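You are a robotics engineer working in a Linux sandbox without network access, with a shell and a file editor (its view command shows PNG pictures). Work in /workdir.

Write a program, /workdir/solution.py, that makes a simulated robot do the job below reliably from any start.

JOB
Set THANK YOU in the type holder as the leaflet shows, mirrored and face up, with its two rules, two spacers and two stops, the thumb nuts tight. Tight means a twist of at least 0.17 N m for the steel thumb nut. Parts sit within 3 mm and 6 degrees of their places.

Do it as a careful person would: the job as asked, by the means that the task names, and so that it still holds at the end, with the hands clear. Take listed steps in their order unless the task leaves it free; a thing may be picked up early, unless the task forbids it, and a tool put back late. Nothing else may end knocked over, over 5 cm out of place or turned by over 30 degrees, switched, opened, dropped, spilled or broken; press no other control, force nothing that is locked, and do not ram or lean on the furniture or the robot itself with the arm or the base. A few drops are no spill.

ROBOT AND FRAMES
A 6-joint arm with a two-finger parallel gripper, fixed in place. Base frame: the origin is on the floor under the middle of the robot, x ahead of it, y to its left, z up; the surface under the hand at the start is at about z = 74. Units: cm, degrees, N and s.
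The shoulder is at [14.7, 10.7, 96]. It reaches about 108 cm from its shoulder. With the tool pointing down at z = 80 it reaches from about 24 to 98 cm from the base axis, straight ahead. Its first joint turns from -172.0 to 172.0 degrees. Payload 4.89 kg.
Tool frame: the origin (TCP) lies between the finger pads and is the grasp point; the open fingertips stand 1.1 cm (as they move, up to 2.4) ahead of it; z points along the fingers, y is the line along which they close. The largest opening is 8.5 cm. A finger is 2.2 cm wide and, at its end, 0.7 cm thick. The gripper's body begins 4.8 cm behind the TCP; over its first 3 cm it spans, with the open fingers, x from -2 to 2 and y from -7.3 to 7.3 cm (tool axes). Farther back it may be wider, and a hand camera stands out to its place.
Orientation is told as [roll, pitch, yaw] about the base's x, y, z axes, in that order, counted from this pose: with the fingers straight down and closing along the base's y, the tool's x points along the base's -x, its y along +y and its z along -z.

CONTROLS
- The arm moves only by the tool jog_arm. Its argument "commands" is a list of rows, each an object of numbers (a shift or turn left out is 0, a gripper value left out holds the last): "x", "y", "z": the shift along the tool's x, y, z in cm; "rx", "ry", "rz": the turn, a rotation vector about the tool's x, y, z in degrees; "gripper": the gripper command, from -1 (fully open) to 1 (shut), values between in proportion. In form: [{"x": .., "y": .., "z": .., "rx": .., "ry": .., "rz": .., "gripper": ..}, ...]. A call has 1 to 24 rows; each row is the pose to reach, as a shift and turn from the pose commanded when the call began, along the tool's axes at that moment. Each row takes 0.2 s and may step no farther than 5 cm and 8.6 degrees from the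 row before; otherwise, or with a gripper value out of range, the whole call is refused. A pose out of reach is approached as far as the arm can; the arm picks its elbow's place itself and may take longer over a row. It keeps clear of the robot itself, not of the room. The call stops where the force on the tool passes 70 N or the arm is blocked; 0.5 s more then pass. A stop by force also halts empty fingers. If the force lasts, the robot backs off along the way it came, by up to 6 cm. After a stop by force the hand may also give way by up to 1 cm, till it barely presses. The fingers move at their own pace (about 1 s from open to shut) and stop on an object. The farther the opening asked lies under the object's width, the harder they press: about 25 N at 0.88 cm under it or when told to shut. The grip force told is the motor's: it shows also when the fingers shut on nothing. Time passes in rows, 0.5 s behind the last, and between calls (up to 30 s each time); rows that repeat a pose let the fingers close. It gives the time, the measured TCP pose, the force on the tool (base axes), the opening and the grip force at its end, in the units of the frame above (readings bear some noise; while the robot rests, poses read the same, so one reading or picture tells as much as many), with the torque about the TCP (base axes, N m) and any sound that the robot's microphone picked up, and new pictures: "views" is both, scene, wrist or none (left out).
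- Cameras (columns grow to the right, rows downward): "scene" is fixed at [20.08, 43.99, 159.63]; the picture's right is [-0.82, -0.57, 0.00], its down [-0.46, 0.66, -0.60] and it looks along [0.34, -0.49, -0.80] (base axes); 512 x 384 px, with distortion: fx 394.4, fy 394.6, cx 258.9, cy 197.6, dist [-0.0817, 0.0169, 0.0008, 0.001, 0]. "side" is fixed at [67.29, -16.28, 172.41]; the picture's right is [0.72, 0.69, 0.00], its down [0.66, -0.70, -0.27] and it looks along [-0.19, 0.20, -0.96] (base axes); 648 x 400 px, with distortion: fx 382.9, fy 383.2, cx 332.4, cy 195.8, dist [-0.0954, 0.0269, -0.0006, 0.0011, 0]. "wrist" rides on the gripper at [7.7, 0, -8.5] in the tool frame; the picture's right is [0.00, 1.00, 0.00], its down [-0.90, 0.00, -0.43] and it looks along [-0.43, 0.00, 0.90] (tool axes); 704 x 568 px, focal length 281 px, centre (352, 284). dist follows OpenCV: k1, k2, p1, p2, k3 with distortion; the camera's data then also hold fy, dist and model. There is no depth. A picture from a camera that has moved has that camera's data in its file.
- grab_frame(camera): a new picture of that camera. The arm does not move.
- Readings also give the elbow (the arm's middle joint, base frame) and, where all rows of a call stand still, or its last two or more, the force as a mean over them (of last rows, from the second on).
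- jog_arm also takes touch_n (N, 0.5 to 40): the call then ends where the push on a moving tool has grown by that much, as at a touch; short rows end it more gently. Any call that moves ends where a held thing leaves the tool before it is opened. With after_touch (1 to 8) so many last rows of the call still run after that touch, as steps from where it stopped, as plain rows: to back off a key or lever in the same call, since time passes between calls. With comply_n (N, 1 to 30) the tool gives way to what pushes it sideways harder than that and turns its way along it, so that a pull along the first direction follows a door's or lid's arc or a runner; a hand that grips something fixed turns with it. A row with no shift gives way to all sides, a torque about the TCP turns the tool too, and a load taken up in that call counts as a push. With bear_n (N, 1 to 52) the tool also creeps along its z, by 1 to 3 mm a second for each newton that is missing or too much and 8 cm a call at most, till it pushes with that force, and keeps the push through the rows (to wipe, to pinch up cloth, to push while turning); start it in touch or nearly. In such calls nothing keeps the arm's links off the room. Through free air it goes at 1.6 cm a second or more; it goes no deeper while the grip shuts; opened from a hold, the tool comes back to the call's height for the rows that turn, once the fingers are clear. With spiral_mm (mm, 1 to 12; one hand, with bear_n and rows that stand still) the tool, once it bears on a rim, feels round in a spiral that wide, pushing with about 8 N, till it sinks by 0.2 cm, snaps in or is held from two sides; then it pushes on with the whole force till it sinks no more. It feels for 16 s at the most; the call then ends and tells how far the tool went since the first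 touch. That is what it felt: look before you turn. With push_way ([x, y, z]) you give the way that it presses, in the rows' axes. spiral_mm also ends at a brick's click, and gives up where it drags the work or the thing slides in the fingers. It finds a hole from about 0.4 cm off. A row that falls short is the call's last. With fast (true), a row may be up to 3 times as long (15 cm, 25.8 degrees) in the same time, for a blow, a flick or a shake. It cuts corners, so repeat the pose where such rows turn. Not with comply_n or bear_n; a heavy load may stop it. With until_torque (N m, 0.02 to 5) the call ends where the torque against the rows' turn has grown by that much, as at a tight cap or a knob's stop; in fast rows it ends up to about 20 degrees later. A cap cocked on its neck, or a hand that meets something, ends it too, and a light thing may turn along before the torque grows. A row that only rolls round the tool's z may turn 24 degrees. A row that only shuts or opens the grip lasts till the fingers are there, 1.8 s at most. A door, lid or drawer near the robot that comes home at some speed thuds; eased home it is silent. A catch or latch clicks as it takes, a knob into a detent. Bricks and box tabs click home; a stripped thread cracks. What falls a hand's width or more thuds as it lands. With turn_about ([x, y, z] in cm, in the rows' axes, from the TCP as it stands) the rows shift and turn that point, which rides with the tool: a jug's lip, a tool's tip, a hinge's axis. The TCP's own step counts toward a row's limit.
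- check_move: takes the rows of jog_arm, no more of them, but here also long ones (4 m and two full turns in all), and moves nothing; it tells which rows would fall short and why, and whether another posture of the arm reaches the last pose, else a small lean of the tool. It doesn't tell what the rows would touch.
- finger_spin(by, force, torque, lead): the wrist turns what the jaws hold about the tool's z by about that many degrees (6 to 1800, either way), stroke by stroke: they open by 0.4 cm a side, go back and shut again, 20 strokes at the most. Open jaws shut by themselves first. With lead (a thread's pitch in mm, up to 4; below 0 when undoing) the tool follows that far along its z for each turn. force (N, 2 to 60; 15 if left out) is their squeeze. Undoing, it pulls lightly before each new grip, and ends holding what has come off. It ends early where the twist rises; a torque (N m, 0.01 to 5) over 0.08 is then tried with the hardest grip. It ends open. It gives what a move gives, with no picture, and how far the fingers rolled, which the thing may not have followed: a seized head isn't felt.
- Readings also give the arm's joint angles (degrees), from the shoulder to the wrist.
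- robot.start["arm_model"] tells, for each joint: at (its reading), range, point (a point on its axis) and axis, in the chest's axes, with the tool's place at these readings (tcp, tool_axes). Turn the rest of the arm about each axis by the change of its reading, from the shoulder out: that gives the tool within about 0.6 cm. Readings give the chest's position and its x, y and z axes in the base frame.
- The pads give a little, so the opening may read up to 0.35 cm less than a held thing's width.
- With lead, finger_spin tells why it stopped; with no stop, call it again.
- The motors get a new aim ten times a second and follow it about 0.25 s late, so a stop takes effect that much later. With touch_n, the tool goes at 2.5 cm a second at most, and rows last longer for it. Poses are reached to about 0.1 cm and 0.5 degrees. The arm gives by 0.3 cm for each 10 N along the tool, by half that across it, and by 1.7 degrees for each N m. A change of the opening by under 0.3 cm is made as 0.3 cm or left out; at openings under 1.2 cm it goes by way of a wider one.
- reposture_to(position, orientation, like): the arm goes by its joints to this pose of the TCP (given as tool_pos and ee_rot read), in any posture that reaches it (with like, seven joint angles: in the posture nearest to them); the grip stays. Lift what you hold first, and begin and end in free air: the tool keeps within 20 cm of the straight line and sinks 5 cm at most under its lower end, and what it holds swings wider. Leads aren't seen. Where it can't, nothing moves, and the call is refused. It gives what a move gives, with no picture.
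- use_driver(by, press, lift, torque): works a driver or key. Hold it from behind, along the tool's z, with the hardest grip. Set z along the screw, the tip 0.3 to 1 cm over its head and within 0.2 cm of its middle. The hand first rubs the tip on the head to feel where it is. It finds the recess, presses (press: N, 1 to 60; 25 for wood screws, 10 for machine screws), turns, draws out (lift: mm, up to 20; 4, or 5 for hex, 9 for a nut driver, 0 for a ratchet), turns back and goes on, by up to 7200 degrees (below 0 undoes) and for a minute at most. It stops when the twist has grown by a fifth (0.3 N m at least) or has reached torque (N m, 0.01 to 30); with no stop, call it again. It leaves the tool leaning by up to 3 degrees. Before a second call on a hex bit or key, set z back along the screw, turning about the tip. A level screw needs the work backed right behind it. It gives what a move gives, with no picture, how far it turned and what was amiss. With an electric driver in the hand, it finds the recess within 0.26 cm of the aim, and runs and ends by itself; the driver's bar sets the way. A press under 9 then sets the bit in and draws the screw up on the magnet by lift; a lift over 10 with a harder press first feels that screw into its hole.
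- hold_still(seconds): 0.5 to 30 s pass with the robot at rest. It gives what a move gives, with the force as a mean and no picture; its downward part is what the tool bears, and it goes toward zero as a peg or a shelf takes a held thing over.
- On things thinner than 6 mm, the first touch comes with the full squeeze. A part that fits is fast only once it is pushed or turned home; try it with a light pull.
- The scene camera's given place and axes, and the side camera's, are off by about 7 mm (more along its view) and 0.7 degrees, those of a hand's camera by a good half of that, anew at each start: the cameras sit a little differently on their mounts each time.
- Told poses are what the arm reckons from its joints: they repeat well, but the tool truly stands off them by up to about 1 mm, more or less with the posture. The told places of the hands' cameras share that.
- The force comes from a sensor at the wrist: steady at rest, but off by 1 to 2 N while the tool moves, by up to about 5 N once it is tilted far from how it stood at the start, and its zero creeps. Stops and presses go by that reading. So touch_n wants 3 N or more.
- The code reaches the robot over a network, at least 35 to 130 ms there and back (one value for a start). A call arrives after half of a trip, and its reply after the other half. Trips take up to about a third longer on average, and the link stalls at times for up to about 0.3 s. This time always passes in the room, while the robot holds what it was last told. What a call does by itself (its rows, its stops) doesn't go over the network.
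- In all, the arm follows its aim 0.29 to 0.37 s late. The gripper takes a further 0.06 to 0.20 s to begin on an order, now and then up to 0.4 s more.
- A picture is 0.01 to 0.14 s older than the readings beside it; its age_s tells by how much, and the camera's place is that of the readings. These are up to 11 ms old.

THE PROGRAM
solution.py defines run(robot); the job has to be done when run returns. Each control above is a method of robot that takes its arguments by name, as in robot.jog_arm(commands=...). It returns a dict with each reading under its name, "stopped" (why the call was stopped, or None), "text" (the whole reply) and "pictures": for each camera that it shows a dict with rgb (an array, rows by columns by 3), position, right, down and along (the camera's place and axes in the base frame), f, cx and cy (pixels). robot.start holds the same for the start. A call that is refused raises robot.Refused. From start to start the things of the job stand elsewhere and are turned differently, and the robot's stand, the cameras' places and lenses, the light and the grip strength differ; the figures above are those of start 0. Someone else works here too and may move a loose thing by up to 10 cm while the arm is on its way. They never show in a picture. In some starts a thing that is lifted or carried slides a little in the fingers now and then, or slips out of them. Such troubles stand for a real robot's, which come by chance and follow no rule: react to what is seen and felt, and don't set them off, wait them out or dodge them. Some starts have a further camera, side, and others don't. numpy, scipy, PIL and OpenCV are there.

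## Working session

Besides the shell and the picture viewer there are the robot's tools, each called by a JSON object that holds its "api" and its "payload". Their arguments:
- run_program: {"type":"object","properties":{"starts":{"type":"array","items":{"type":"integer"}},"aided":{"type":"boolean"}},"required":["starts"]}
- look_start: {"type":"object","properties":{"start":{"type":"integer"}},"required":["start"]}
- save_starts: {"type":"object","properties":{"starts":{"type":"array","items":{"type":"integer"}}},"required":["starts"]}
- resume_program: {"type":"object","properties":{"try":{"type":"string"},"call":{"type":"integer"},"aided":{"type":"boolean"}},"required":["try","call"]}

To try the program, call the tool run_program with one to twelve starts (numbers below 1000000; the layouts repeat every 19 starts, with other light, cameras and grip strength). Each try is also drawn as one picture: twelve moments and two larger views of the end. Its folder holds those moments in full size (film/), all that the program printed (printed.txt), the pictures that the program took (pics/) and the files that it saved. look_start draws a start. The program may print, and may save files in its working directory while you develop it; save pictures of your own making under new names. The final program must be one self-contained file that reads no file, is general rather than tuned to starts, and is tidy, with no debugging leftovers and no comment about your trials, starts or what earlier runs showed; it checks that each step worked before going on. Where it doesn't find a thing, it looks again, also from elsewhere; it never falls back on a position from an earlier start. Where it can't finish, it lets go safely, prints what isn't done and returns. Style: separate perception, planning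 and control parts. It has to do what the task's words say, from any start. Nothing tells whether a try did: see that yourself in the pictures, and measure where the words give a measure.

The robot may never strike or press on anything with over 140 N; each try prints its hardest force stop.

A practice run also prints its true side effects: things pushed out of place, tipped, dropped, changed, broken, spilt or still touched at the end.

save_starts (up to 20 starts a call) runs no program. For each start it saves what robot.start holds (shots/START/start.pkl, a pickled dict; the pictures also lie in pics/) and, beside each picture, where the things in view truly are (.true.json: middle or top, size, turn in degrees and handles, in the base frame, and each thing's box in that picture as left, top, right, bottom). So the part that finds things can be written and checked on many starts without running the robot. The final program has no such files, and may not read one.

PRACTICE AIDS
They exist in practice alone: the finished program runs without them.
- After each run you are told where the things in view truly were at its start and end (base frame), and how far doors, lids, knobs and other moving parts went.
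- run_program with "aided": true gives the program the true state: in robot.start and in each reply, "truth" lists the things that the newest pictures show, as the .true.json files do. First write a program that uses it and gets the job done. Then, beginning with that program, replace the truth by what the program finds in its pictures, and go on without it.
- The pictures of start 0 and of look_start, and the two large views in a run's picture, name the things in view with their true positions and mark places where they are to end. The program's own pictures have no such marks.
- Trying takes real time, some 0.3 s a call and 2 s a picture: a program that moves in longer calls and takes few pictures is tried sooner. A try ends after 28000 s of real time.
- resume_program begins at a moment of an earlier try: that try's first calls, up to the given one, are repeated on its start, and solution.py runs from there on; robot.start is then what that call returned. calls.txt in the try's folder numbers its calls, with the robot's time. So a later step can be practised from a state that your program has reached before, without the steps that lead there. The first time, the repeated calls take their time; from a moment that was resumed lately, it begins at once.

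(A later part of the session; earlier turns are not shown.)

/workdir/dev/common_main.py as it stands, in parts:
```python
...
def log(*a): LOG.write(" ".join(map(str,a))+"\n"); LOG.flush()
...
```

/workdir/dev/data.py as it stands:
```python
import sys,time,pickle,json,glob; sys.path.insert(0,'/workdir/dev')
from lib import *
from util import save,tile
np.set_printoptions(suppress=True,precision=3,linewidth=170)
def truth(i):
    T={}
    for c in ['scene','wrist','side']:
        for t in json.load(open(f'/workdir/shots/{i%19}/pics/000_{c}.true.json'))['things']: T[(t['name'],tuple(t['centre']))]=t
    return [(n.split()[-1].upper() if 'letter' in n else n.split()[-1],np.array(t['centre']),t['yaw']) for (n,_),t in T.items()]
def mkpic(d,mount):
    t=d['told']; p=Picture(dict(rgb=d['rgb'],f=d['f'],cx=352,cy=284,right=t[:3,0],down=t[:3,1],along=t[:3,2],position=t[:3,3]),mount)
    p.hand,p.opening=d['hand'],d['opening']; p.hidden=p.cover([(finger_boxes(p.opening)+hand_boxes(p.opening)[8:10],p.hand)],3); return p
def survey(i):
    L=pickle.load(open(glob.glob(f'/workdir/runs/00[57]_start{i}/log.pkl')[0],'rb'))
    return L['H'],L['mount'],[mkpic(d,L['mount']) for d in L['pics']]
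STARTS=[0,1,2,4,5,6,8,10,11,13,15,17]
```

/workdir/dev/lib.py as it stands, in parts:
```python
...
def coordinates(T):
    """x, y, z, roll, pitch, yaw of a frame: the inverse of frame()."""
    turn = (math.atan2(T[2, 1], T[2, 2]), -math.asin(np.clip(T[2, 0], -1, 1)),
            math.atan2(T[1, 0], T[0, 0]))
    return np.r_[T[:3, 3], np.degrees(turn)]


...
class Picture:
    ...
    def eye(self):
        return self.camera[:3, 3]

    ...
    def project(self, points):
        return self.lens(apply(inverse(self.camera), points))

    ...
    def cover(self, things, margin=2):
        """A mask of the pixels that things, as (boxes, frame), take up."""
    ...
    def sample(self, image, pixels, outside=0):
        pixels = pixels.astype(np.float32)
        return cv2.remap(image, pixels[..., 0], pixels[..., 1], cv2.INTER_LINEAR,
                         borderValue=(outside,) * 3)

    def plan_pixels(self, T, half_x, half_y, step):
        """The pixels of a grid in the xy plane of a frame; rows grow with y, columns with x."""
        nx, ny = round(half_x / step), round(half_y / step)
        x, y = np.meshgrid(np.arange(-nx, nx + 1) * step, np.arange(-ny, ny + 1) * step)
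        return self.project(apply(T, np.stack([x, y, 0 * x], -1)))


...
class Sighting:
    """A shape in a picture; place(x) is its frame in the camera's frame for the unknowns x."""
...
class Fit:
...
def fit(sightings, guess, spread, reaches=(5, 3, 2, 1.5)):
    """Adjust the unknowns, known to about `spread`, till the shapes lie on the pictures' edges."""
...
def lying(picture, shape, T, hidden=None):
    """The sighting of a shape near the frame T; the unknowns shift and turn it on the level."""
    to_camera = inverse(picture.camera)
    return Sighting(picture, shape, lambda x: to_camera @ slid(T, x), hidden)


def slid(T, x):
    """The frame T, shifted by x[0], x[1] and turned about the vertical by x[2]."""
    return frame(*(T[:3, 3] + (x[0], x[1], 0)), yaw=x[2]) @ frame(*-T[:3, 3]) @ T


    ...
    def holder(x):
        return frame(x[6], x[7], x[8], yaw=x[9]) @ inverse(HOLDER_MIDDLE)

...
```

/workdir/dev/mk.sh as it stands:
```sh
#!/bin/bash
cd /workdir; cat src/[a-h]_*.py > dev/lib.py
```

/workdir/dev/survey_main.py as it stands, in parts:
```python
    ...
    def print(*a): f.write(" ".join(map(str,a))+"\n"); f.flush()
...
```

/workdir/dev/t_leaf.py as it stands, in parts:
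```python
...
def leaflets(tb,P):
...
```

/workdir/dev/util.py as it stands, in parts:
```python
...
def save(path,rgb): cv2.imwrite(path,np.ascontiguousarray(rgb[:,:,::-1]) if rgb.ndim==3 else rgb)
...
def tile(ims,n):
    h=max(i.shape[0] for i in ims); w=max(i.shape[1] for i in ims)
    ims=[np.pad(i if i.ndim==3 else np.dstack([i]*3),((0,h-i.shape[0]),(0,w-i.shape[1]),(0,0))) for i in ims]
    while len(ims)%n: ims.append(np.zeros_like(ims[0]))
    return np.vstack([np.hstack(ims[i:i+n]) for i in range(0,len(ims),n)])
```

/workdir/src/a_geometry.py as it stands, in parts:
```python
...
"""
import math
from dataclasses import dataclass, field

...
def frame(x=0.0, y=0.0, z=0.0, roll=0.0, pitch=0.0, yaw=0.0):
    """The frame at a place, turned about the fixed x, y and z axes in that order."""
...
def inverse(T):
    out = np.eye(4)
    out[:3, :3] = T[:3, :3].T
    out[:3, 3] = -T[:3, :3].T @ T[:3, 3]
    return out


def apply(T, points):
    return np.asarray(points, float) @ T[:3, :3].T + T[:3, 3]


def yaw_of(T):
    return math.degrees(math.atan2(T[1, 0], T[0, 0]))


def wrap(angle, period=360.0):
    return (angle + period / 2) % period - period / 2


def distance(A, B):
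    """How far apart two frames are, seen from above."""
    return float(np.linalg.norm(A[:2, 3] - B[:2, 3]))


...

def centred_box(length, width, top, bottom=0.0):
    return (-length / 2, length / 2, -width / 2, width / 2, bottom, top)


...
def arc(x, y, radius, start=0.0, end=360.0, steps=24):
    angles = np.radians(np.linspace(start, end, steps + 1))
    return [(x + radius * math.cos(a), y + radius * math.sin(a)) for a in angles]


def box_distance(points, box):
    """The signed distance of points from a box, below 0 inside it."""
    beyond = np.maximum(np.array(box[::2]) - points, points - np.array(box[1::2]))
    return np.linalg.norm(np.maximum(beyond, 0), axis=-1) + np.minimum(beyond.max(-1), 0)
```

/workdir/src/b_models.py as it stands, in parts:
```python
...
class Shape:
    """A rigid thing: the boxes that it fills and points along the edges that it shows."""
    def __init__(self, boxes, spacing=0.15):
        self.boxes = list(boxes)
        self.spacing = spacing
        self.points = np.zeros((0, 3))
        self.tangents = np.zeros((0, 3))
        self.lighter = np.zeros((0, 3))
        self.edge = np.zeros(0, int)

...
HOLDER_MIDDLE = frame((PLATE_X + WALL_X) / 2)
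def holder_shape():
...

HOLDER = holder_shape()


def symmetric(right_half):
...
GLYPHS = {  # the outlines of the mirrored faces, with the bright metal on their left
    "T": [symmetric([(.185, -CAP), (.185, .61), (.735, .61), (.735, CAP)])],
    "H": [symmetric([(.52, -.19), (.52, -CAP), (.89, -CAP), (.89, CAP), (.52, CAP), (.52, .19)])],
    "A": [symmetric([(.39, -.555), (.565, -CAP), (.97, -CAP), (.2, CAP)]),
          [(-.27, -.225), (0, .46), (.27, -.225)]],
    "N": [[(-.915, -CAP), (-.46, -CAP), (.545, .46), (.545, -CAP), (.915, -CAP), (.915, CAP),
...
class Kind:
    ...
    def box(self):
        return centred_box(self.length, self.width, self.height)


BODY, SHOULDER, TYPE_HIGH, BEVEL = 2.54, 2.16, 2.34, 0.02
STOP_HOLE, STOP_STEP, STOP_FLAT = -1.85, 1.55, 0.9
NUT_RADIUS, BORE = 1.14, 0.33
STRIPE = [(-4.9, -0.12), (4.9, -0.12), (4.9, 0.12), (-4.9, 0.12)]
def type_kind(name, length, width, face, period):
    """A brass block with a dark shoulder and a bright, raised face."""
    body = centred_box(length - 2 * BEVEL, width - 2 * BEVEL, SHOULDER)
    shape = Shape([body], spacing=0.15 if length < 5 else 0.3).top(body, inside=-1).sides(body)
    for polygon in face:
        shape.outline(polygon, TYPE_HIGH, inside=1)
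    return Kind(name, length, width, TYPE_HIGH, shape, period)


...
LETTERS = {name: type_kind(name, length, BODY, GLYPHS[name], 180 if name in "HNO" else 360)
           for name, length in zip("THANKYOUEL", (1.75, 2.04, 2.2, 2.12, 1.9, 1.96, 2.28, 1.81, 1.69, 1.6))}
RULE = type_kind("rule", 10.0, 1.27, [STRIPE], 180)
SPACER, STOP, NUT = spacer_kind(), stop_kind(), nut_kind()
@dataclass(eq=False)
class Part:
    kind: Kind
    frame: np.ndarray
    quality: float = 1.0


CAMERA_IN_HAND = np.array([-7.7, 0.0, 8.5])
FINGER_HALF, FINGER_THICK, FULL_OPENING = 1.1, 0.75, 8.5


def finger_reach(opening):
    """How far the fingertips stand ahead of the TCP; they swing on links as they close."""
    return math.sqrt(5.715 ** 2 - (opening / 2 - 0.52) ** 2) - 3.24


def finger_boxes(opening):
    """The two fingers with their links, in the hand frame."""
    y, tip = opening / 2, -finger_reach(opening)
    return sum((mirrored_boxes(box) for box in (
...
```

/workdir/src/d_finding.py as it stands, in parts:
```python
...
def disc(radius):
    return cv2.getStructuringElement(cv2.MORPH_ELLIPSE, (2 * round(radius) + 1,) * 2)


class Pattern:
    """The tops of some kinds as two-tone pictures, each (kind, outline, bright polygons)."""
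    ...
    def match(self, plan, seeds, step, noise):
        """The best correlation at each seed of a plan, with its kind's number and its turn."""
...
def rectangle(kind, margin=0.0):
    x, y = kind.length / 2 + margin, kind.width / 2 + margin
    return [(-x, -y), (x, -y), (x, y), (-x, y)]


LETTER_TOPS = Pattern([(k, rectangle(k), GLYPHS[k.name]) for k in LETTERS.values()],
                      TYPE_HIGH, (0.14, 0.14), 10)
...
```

View /workdir/pics/t.png

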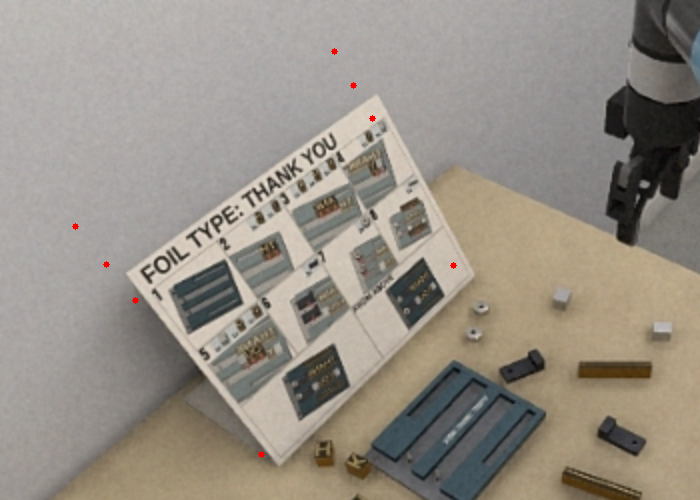

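```bash
cd /workdir; python - <<'E'
s=open('src/d_finding.py').read()
head=s[:s.index("LETTER_TOPS = ")]
body='''LETTER_TOPS = Pattern([(k, rectangle(k, -0.1), GLYPHS[k.name]) for k in LETTERS.values()],
                      TYPE_HIGH, (0.14, 0.14), 8)
RULE_TOP = Pattern([(RULE, rectangle(RULE, -0.1), [STRIPE])], TYPE_HIGH, (0.6, 0.12), 1.5)
STOP_TOP = Pattern([(STOP, rectangle(STOP, 1.0), [rectangle(STOP, 1.2), rectangle(STOP, 0.15)])],
                   STOP_FLAT, (0.45, 0.35), 8)
SPACER_TOP = Pattern([(SPACER, rectangle(SPACER, 0.5), [rectangle(SPACER)])],
                     SPACER.height, (0.2, 0.2), 10)
NUT_TOP = Pattern([(NUT, arc(0, 0, 1.6), [arc(0, 0, NUT_RADIUS)])], NUT.height, (0.2, 0.2), 10)


class Table:
    """The table top, with its colour in the wrist camera, the holder and the leaflets."""

    def __init__(self, holder, picture):
        self.holder = holder
        self.leaflets = []
        pixels = picture.plan_pixels(self.middle, 22, 14, 0.5)
        known = picture.sample(np.float32(picture.hidden == 0), pixels) > 0.99
        self.colour = np.median(picture.sample(picture.smooth, pixels)[known], axis=0)

    @property
    def middle(self):
        return self.holder @ HOLDER_MIDDLE

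    @property
    def z(self):
        return self.holder[2, 3]

    @property
    def fixtures(self):
        return [(HOLDER.boxes, self.holder)] + self.leaflets

    def tones(self, picture):
        """How much lighter and how much bluer than the table the pixels are, as logarithms."""
        ratio = np.log((picture.smooth + 6) / (self.colour + 6))
        return ratio.mean(2), ratio[..., 2] - ratio[..., 0]

    def bare(self, picture):
        """A mask of the pixels that show the table, in light or shade."""
        light, blue = self.tones(picture)
        return np.uint8((np.abs(blue) < 0.14) & (light > -0.75) & (picture.hidden == 0))

    def find_leaflets(self, pictures):
        """Leaflets stand on the wide patches behind the holder where no picture shows the table."""
        step, half_x, half_y, strip = 0.25, 64, 9, self.middle @ frame(0, 19)
        bare = seen = 0
        for picture in pictures:
            pixels = picture.plan_pixels(strip, half_x, half_y, step)
            bare += picture.sample(np.float32(cv2.erode(self.bare(picture), disc(2))), pixels)
            seen += picture.sample(np.float32(picture.hidden == 0), pixels)
        solid = cv2.morphologyEx(np.uint8((seen > 0.5) & (bare < 0.5)), cv2.MORPH_CLOSE, disc(2))
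        labels, count = ndimage.label(cv2.morphologyEx(solid, cv2.MORPH_OPEN, np.ones((17, 17))))
        self.leaflets = []
        for label in range(1, count + 1):
            columns = np.flatnonzero((labels == label).any(0))
            front = (labels == label).argmax(0)[columns]
            if len(columns) * step > 8 and np.median(front) > 0:
                x, y = columns * step - half_x, front * step - half_y
                turn = np.median(np.arctan2(y[20:] - y[:-20], x[20:] - x[:-20]))
                turn = np.clip((turn + math.atan(np.polyfit(x, y, 1)[0])) / 2, -0.15, 0.15)
                foot = frame(x.mean(), np.median(y), roll=LEAFLET_SLOPE, yaw=math.degrees(turn))
                board = (x[0] - x.mean(), x[-1] - x.mean(), 0, LEAFLET_LENGTH, -0.3, 0)
                self.leaflets.append(([board], strip @ foot))


def find_parts(picture, table, centre, half, hidden):
    """The upright parts that stand on a square of the table."""
    step = 0.12
    light, blue = table.tones(picture)
    brass = (blue < -0.2) | (light < -0.6)
    dark, steel = (light < -0.4) & (blue > 0), (light > -0.4) & (blue > 0.12)
    pixels = picture.plan_pixels(frame(*centre, table.z + 2), half, half, 2 * step)
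    covered = picture.sample(np.float32((table.bare(picture) | hidden) == 0), pixels) > 0.5
    vast = cv2.morphologyEx(np.uint8(covered), cv2.MORPH_OPEN, disc(3.5 / (2 * step)))
    found = []
    for pattern, image, colour, radius, noise in (
            (RULE_TOP, light, brass, 0.45, 0.08), (LETTER_TOPS, light, brass, 0.7, 0.08),
            (STOP_TOP, light, dark, 0.9, 0.08), (SPACER_TOP, blue, steel, 0.6, 0.03),
            (NUT_TOP, blue, steel, 0.6, 0.03)):
        pixels = picture.plan_pixels(frame(*centre, table.z + pattern.level), half, half, step)
        mask = np.uint8(picture.sample(np.float32(colour & (hidden == 0)), pixels) > 0.5)
        mask = cv2.morphologyEx(mask, cv2.MORPH_CLOSE, disc(0.45 / step))
        mask = cv2.erode(mask, disc(radius / step)) > cv2.resize(vast, mask.shape)
        seeds = np.float32(np.argwhere(mask)[:30000, ::-1])
        if not len(seeds):
            continue
        scores, numbers, turns = pattern.match(picture.sample(image, pixels), seeds, step, noise).T
        places = np.c_[centre + (seeds - round(half / step)) * step, np.full(len(seeds), table.z)]
        while scores.max() > 0.55:
            best = scores.argmax()
            kind, T = pattern.kinds[int(numbers[best])], frame(*places[best], yaw=turns[best])
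            for guess in [T, T @ frame(yaw=180)] if kind is STOP else [T]:
                part = settle(picture, Part(kind, guess), hidden)
                part.quality *= scores[best]
                found.append(part)
            scores[box_distance(apply(inverse(T), places), kind.box) < 0.5] = 0
    parts = []
    for part in sorted(found, key=lambda part: -part.quality - 0.3 * (part.kind is RULE)):
        if part.quality > 0.5 and not any(part.overlaps(other) for other in parts):
            parts.append(part)
    return parts


def settle(picture, part, hidden):
    """The part, slid on its level till its edges fit the picture."""
    kind, T = part.kind, part.frame
    for _ in range(3 if kind is RULE else 1):
        result = fit([lying(picture, kind.shape, T, hidden)], (0, 0, 0), (0.5, 0.5, 8), (4, 3, 2, 1.5))
        T = slid(T, result.x)
    top = picture.project(apply(T, kind.shape.surface))[None]
    in_view = picture.sample(np.float32(hidden == 0), top).mean()
    offset = picture.eye - T[:3, 3]
    return Part(kind, T, result.support * min(1.0, in_view + 0.25), offset @ offset / offset[2])


def find_clutter(picture, table, centre, half, hidden):
    """The places on a square of the table where something unknown lies."""
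    step = 0.2
    pixels = picture.plan_pixels(frame(*centre, table.z + 1.5), half, half, step)
    unknown = picture.sample(np.float32((table.bare(picture) | hidden) == 0), pixels) > 0.5
    unknown = cv2.morphologyEx(np.uint8(unknown), cv2.MORPH_OPEN, disc(0.5 / step))
    return centre + (np.argwhere(unknown[::2, ::2])[:, ::-1] * 2 - round(half / step)) * step


class Scene:
    """What is known to be on the table: loose parts, parts that are set, and unknown things."""

    def __init__(self, table):
        self.table = table
        self.loose, self.set = [], []
        self.clutter = np.zeros((0, 2))

    def mask(self, picture, parts, margin=1):
        things = self.table.fixtures + [(part.kind.shape.boxes, part.frame) for part in parts]
        return picture.hidden | picture.cover(things, margin)

    def update(self, picture, centre, half):
        """Take in what a picture shows of a square of the table."""
        table, hidden = self.table, self.mask(picture, self.set)
        bare = np.float32(table.bare(picture))

        def gone(part):
            top = picture.project(apply(part.frame, part.kind.shape.surface))
            return picture.sample(bare, top[None]).mean() > 0.6

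        self.loose = [part for part in self.loose if not gone(part)]
        for part in find_parts(picture, table, centre, half, hidden):
            rivals = [other for other in self.loose if other.overlaps(part)]
            if all(part.supersedes(other) for other in rivals):
                self.loose = [other for other in self.loose if other not in rivals] + [part]
        hidden = self.mask(picture, self.set + self.loose, margin=4)
        self.clutter = find_clutter(picture, table, centre, half, hidden)


# ======================================================================================
# Perception: close measurements over the holder
# ======================================================================================

def measure_holder(picture, holder, parts):
    """The holder as this picture shows it, which cancels the camera's and the arm's errors."""
    hidden = picture.hidden | picture.cover([(p.kind.shape.boxes, p.frame) for p in parts], 3)
    to_camera = inverse(picture.camera)
    sighting = Sighting(picture, HOLDER, lambda x: to_camera @ holder @ frame(*x[:3], yaw=x[3]), hidden)
    result = fit([sighting], np.zeros(4), (0.1, 0.1, 0.05, 0.2), (4, 3, 2, 1.5))
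    return holder @ frame(*result.x[:3], yaw=result.x[3]) if result.support > 0.5 else holder


def measure_part(picture, kind, T, spread, hidden):
    """The part near the frame T; `spread` tells how it may be shifted and turned about its top."""
    top = frame(z=kind.height)
    seen = inverse(picture.camera) @ T @ top
    sighting = Sighting(picture, kind.shape, lambda x: seen @ frame(*x) @ inverse(top), hidden)
    result = fit([sighting], np.zeros(6), spread, (6, 4, 3, 2, 1.5))
    return Part(kind, T @ top @ frame(*result.x) @ inverse(top), result.support * (result.count > 20))


def measure_held(picture, kind, held):
    """The part in the fingers, where it can only slide and turn along the pads."""
    hidden = picture.cover([(finger_boxes(picture.opening), picture.hand)], 0)
    spread = (0.3, 0.1, 0.3, 0.1, 5, 0.1)
    best = measure_part(picture, kind, picture.hand @ held, spread, hidden)
    if best.quality < 0.8:
        pads = frame(z=0.6 - finger_reach(picture.opening))
        for x, z, pitch in itertools.product((0, -0.4, 0.4), (0, -0.5), (0, -12, 12)):
            guess = picture.hand @ pads @ frame(x, 0, z, pitch=pitch) @ inverse(pads) @ held
            part = measure_part(picture, kind, guess, spread, hidden)
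            if part.quality > best.quality + 0.05:
                best = part
    return best


'''
open('src/d_finding.py','w').write(head+body)

s=open('src/a_geometry.py').read()
s=s.replace("import math\nfrom dataclasses import dataclass, field","import itertools\nimport math\nfrom dataclasses import dataclass")
s=s.replace('''def distance(A, B):''','''def tilt_of(T):
    return math.degrees(math.acos(np.clip(T[2, 2], -1, 1)))


def raised(T, height):
    return frame(z=height) @ T


def distance(A, B):''')
s=s.replace('''def centred_box(''','''def lid_points(box, spacing):
    """A grid of points on the upper face of a box."""
    x0, x1, y0, y1, _, z = box
    x, y = np.meshgrid(np.linspace(x0, x1, math.ceil((x1 - x0) / spacing) + 1),
                       np.linspace(y0, y1, math.ceil((y1 - y0) / spacing) + 1))
    return np.c_[x.ravel(), y.ravel(), np.full(x.size, z)]


def centred_box(''')
open('src/a_geometry.py','w').write(s)

s=open('src/b_models.py').read()
s=s.replace('''        self.spacing = spacing
''','''        self.spacing = spacing
        self.surface = np.concatenate([lid_points(box, 0.45) for box in boxes])
''')
s=s.replace('''HOLDER = holder_shape()
''','''HOLDER = holder_shape()
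LEAFLET_SLOPE, LEAFLET_LENGTH = 60.0, 30.0
''')
s=s.replace('''class Part:
    kind: Kind
    frame: np.ndarray
    quality: float = 1.0
''','''class Part:
    """A part as it was seen: how well it matched, and from how far away."""
    kind: Kind
    frame: np.ndarray
    quality: float = 1.0
    range: float = 0.0

    def overlaps(self, other):
        points = apply(inverse(self.frame) @ other.frame, other.kind.shape.surface)
        return box_distance(points, centred_box(self.kind.length, self.kind.width, 9, -9)).min() < -0.35

    def supersedes(self, earlier):
        """Whether this sighting is to replace an earlier one at about its place."""
        turn = wrap(yaw_of(self.frame) - yaw_of(earlier.frame), self.kind.period)
        if self.kind is earlier.kind and distance(self.frame, earlier.frame) < 0.3 and abs(turn) < 3:
            return self.quality / self.range > 0.8 * earlier.quality / earlier.range
        return self.quality - self.range / 100 > earlier.quality - earlier.range / 100 - 0.1
''')
s=s.replace("    shape = Shape([body], spacing","    shape = Shape([body], spacing")
open('src/b_models.py','w').write(s)
E
bash dev/mk.sh; cat > dev/t_det.py <<'E'
from data import *
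rows=[]
for i in STARTS:
    H,m,P=survey(i); H[2,3]=74; tb=Table(H,P[0]); TR=truth(i); t0=time.time(); tb.find_leaflets(P); S=Scene(tb); cl=[]
    for j,p in enumerate(P):
        S.update(p,p.eye[:2],28); cl.append(len(S.clutter))
    used=set(); bad=[]
    for f in S.loose:
        d=[np.linalg.norm(c[:2]-f.frame[:2,3]) for n,c,y in TR]; k=int(np.argmin(d)); n,c,y=TR[k]
        ok=d[k]<0.5 and n==f.kind.name and (n=='nut' or abs(wrap(yaw_of(f.frame)-y,f.kind.period))<5)
        loc=apply(inverse(tb.middle),f.frame[:3,3])
        if ok: used.add(k); rows.append((n,d[k],abs(wrap(yaw_of(f.frame)-y,f.kind.period)),f.quality))
        elif not(f.kind.name in 'EL' and min(np.linalg.norm(loc[:2]-q) for q in ((-15,2.5),(-26.5,-9.5)))<1): bad.append((f.kind.name,round(float(f.quality),2),np.round(loc[:2]).tolist(),round(float(d[k]),1)))
    print(i,round(time.time()-t0,1),len(tb.leaflets),'missing',[(TR[k][0],np.round(apply(inverse(tb.middle),TR[k][1])[:2]).tolist()) for k in range(len(TR)) if k not in used],'bad',bad)
for n in list('THANKYOU')+['rule','stop','spacer','nut']:
    g=np.array([r[1:] for r in rows if r[0]==n]); print(n,len(g),'d',np.percentile(g[:,0],[50,100]),'yaw',np.percentile(g[:,1],[50,100]),'q',np.percentile(g[:,2],[0,50]))
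E
python dev/t_det.py
```

```text
0 5.4 2 missing [] bad []
1 6.6 2 missing [] bad []
2 5.6 2 missing [] bad []
4 6.0 2 missing [] bad [('L', 0.78, [-2.0, 8.0], 1.9)]
5 5.9 2 missing [] bad []
6 6.8 2 missing [('rule', [39.0, -0.0])] bad [('rule', 0.59, [40.0, 0.0], 0.7)]
8 6.7 2 missing [('nut', [18.0, 11.0])] bad []
10 7.4 2 missing [] bad []
11 5.8 2 missing [] bad []
13 5.9 2 missing [] bad []
15 5.0 2 missing [('stop', [41.0, 2.0])] bad []
17 5.9 2 missing [('U', [-19.0, -29.0])] bad []
T 12 d [0.084 0.151] yaw [0.253 1.285] q [0.738 0.89 ]
H 12 d [0.071 0.192] yaw [0.434 0.653] q [0.749 0.888]
A 12 d [0.055 0.194] yaw [0.227 0.439] q [0.823 0.921]
N 12 d [0.069 0.144] yaw [0.309 0.54 ] q [0.759 0.928]
K 12 d [0.089 0.184] yaw [0.246 1.48 ] q [0.813 0.906]
Y 12 d [0.081 0.188] yaw [0.178 1.014] q [0.809 0.889]
O 12 d [0.065 0.208] yaw [0.324 1.111] q [0.723 0.908]
U 11 d [0.048 0.17 ] yaw [0.338 0.821] q [0.788 0.921]
rule 23 d [0.049 0.159] yaw [0.261 0.522] q [0.812 0.93 ]
stop 23 d [0.062 0.192] yaw [0.186 0.582] q [0.769 0.867]
spacer 24 d [0.073 0.208] yaw [0.283 0.688] q [0.727 0.85 ]
nut 23 d [0.068 0.188] yaw [0.    0.001] q [0.732 0.845]
```

```bash
cd /workdir; cat > dev/v5.py <<'E'
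from data import *
ims=[]
for i,loc in [(4,(-2,8)),(8,(18,11)),(15,(41,2)),(6,(39,0))]:
    H,m,P=survey(i); H[2,3]=74; tb=Table(H,P[0]); tb.find_leaflets(P); S=Scene(tb); c=apply(tb.middle,[*loc,1.0]); n=0
    for p in sorted(P,key=lambda p:np.linalg.norm(p.eye[:2]-c[:2])):
        u=np.round(p.project(c)).astype(int)
        if n<6 and 0<u[0]<704 and 0<u[1]<568:
            im=cv2.getRectSubPix(p.rgb,(100,100),tuple(map(float,u))); hid=S.mask(p,[])
            F=find_parts(p,tb,c[:2],7,hid); im=cv2.resize(im,None,fx=2.6,fy=2.6,interpolation=cv2.INTER_CUBIC)
            hm=cv2.resize(cv2.getRectSubPix(hid*255,(100,100),tuple(map(float,u))),None,fx=2.6,fy=2.6); im[cv2.Canny(hm,50,100)>0]=(0,255,0)
            cv2.putText(im,' '.join('%s%.2f'%(f.kind.name[:3],f.quality) for f in F),(2,14),0,.5,(255,0,0)); ims.append(im); n+=1
    while n<6: ims.append(ims[0]*0); n+=1
save('/workdir/pics/t.png',tile(ims,6))
E
python dev/v5.py
```

```text
(no output)
```

View /workdir/pics/t.png

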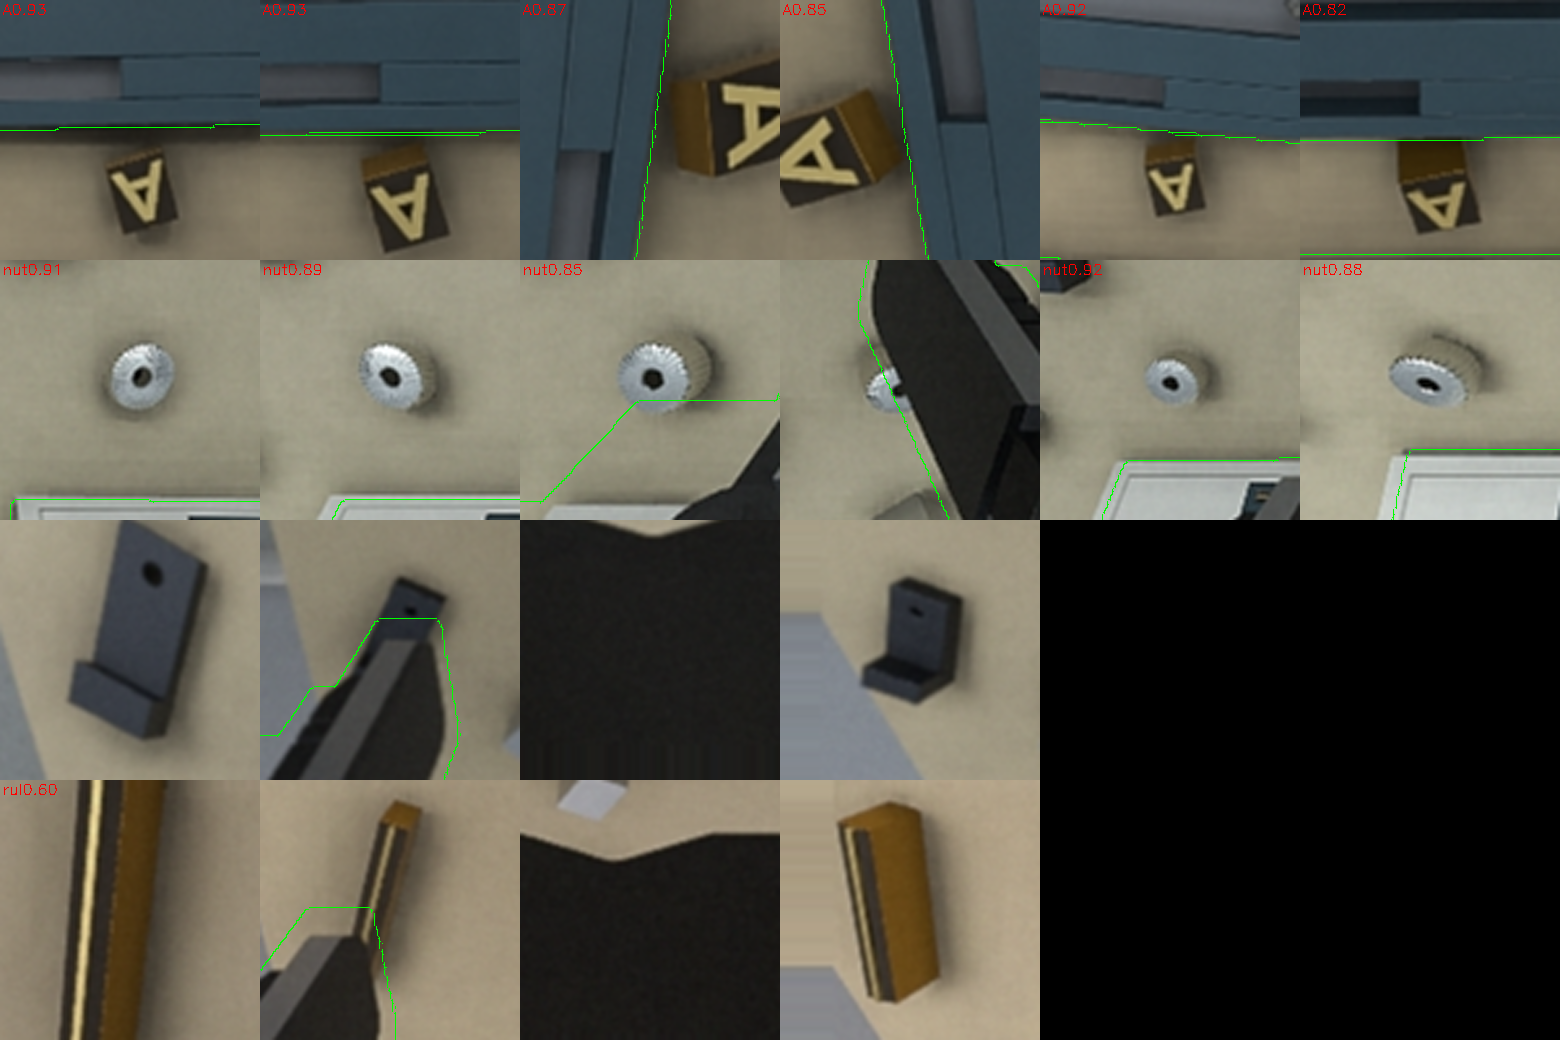

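```bash
cd /workdir; python - <<'E'
s=open('src/d_finding.py').read()
a=s.index("    parts = []\n    for part in sorted(found"); b=s.index("def find_clutter")
s=s[:a]+'''    parts, taken = [], np.zeros_like(hidden)
    for part in sorted(found, key=lambda part: -part.quality - 0.3 * (part.kind is RULE)):
        if part.quality > 0.5 and share(picture, part, taken) < 0.3:
            parts.append(part)
            taken |= picture.cover([part.solid], 0)
    return parts


def share(picture, part, mask):
    """How much of the part's top lies on a mask."""
    top = picture.project(apply(part.frame, part.kind.shape.surface))
    return float(picture.sample(np.float32(mask), top[None]).mean())


def range_of(picture, T):
    """The distance of a place from the camera, counted longer the more it is seen aslant."""
    offset = picture.eye - T[:3, 3]
    return offset @ offset / offset[2]


def settle(picture, part, hidden):
    """The part, slid on its level till its edges fit the picture."""
    kind, T = part.kind, part.frame
    for _ in range(3 if kind is RULE else 1):
        result = fit([lying(picture, kind.shape, T, hidden)], (0, 0, 0), (0.5, 0.5, 8), (4, 3, 2, 1.5))
        T = slid(T, result.x)
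    in_view = share(picture, Part(kind, T), hidden == 0)
    return Part(kind, T, result.support * min(1.0, in_view + 0.2), range_of(picture, T))


'''+s[b:]
a=s.index("    def mask(self, picture"); b=s.index("            rivals = ")
s=s[:a]+'''    def mask(self, picture, parts, margin=1):
        return picture.hidden | picture.cover(self.table.fixtures + [p.solid for p in parts], margin)

    def update(self, picture, centre, half):
        """Take in what a picture shows of a square of the table."""
        table, hidden = self.table, self.mask(picture, self.set)
        found = find_parts(picture, table, centre, half, hidden)
        bare = table.bare(picture) > hidden

        def gone(part):
            away = range_of(picture, part.frame)
            if away < 25 and np.abs(part.frame[:2, 3] - centre).max() < half - part.kind.length / 2 - 1:
                return share(picture, part, hidden == 0) > 0.9 or share(picture, part, bare) > 0.6
            return away < 42 and share(picture, part, bare) > 0.8

        self.loose = [part for part in self.loose if not gone(part)]
        for part in found:
'''+s[b:]
s=s.replace("picture.cover([(p.kind.shape.boxes, p.frame) for p in parts], 3)","picture.cover([part.solid for part in parts], 3)")
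open('src/d_finding.py','w').write(s)
s=open('src/b_models.py').read()
s=s.replace('''    def overlaps(self, other):''','''    @property
    def solid(self):
        return self.kind.shape.boxes, self.frame

    def overlaps(self, other):''')
open('src/b_models.py','w').write(s)
E
bash dev/mk.sh; python dev/t_det.py | head -12; cat > dev/v6.py <<'E'
from data import *
import lib
H,m,P=survey(15); H[2,3]=74; tb=Table(H,P[0]); tb.find_leaflets(P); S=Scene(tb); c=apply(tb.middle,[41,2,1.0])
p=min(P,key=lambda p:np.linalg.norm(p.eye[:2]-c[:2])); print(p.eye-c,p.project(c))
om=lib.Pattern.match
def mm(self,*a):
    r=om(self,*a); print(self.kinds[0].name,len(r),r[:,0].max()); return r
lib.Pattern.match=mm
os_=lib.settle
def st(p,part,h):
    r=os_(p,part,h); print(' ',r.kind.name,r.quality,coordinates(part.frame),coordinates(r.frame)); return r
lib.settle=st
find_parts(p,tb,c[:2],7,S.mask(p,[])); print([t for t in truth(15) if t[0]=='stop'])
E
python dev/v6.py
```

```text
0 5.1 2 missing [] bad []
1 5.7 2 missing [] bad [('L', 0.56, [7.0, 8.0], 2.4)]
2 4.9 2 missing [] bad []
4 5.1 2 missing [] bad [('L', 0.78, [-2.0, 8.0], 1.9)]
5 7.2 2 missing [] bad []
6 7.3 2 missing [('rule', [39.0, -0.0])] bad [('rule', 0.57, [40.0, 0.0], 0.7)]
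8 6.6 2 missing [] bad []
10 7.3 2 missing [] bad []
11 5.6 2 missing [] bad []
13 6.1 2 missing [] bad []
15 5.7 2 missing [('stop', [41.0, 2.0])] bad []
17 5.5 2 missing [('U', [-19.0, -29.0])] bad []
[-9.132 10.154 29.371] [198.256 107.249]
rule 600 0.0777779072523117
T 395 0.48750224709510803
stop 311 0.8570722937583923
  stop 0.4602272727272727 [72.267 46.279 74.     0.     0.    16.   ] [72.15  46.147 74.     0.    -0.    16.333]
  stop 0.30434782608695654 [  72.267   46.279   74.       0.      -0.    -164.   ] [  72.44    46.309   74.       0.      -0.    -165.906]
spacer 37 0.46409741044044495
[('stop', array([61.9, 59.6, 75. ]), -136.0), ('stop', array([72.3, 45.8, 75. ]), 16.0)]
```

```bash
cd /workdir; python - <<'E'
s=open('src/d_finding.py').read()
a=s.index("    for _ in range(3 if kind is RULE"); b=s.index("    in_view = share(")
s=s[:a]+'''    scale = picture.focal[0] / np.linalg.norm(picture.eye - T[:3, 3])
    coarse = (0.8 * scale, 0.6 * scale, 0.5 * scale) if kind.length > 5 else ()
    result = fit([lying(picture, kind.shape, T, hidden)], (0, 0, 0), (1, 1, 8), coarse + (4, 3, 2, 1.5))
    T = slid(T, result.x)
'''+s[b:]
s=s.replace("        if part.quality > 0.5 and share(picture, part, taken) < 0.3:","        if part.quality > 0.5 and share(picture, part, taken) < 0.3 and not table.on_holder(part):")
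s=s.replace('''    def tones(self, picture):''','''    def on_holder(self, part):
        points = apply(inverse(self.holder) @ part.frame, part.kind.shape.surface)
        return box_distance(points, (*HOLDER.boxes[0][:4], -9, 9)).min() < -0.4

    def tones(self, picture):''')
open('src/d_finding.py','w').write(s)
E
bash dev/mk.sh; python dev/t_det.py
```

```text
0 5.7 2 missing [] bad []
1 6.7 2 missing [] bad [('L', 0.56, [7.0, 9.0], 2.4)]
2 5.7 2 missing [] bad []
4 5.7 2 missing [] bad [('L', 0.78, [-2.0, 8.0], 1.9)]
5 5.8 2 missing [] bad []
6 6.9 2 missing [('rule', [39.0, -0.0])] bad [('rule', 0.58, [40.0, 0.0], 0.7)]
8 6.5 2 missing [] bad []
10 7.1 2 missing [] bad [('L', 0.64, [-3.0, 9.0], 2.6)]
11 5.7 2 missing [] bad []
13 6.2 2 missing [] bad []
15 5.3 2 missing [] bad []
17 5.7 2 missing [('U', [-19.0, -29.0])] bad []
T 12 d [0.084 0.151] yaw [0.273 1.276] q [0.738 0.89 ]
H 12 d [0.071 0.192] yaw [0.465 0.654] q [0.762 0.888]
A 12 d [0.056 0.194] yaw [0.212 0.434] q [0.823 0.917]
N 12 d [0.068 0.145] yaw [0.322 0.578] q [0.759 0.928]
K 12 d [0.089 0.185] yaw [0.247 1.532] q [0.804 0.901]
Y 12 d [0.081 0.188] yaw [0.167 0.989] q [0.809 0.889]
O 12 d [0.064 0.208] yaw [0.319 1.068] q [0.723 0.908]
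U 11 d [0.048 0.17 ] yaw [0.373 0.9  ] q [0.788 0.921]
rule 23 d [0.046 0.159] yaw [0.255 0.521] q [0.66  0.933]
stop 24 d [0.061 0.192] yaw [0.197 0.587] q [0.765 0.865]
spacer 24 d [0.073 0.208] yaw [0.292 0.673] q [0.727 0.85 ]
nut 24 d [0.067 0.188] yaw [0.    0.001] q [0.752 0.842]
```

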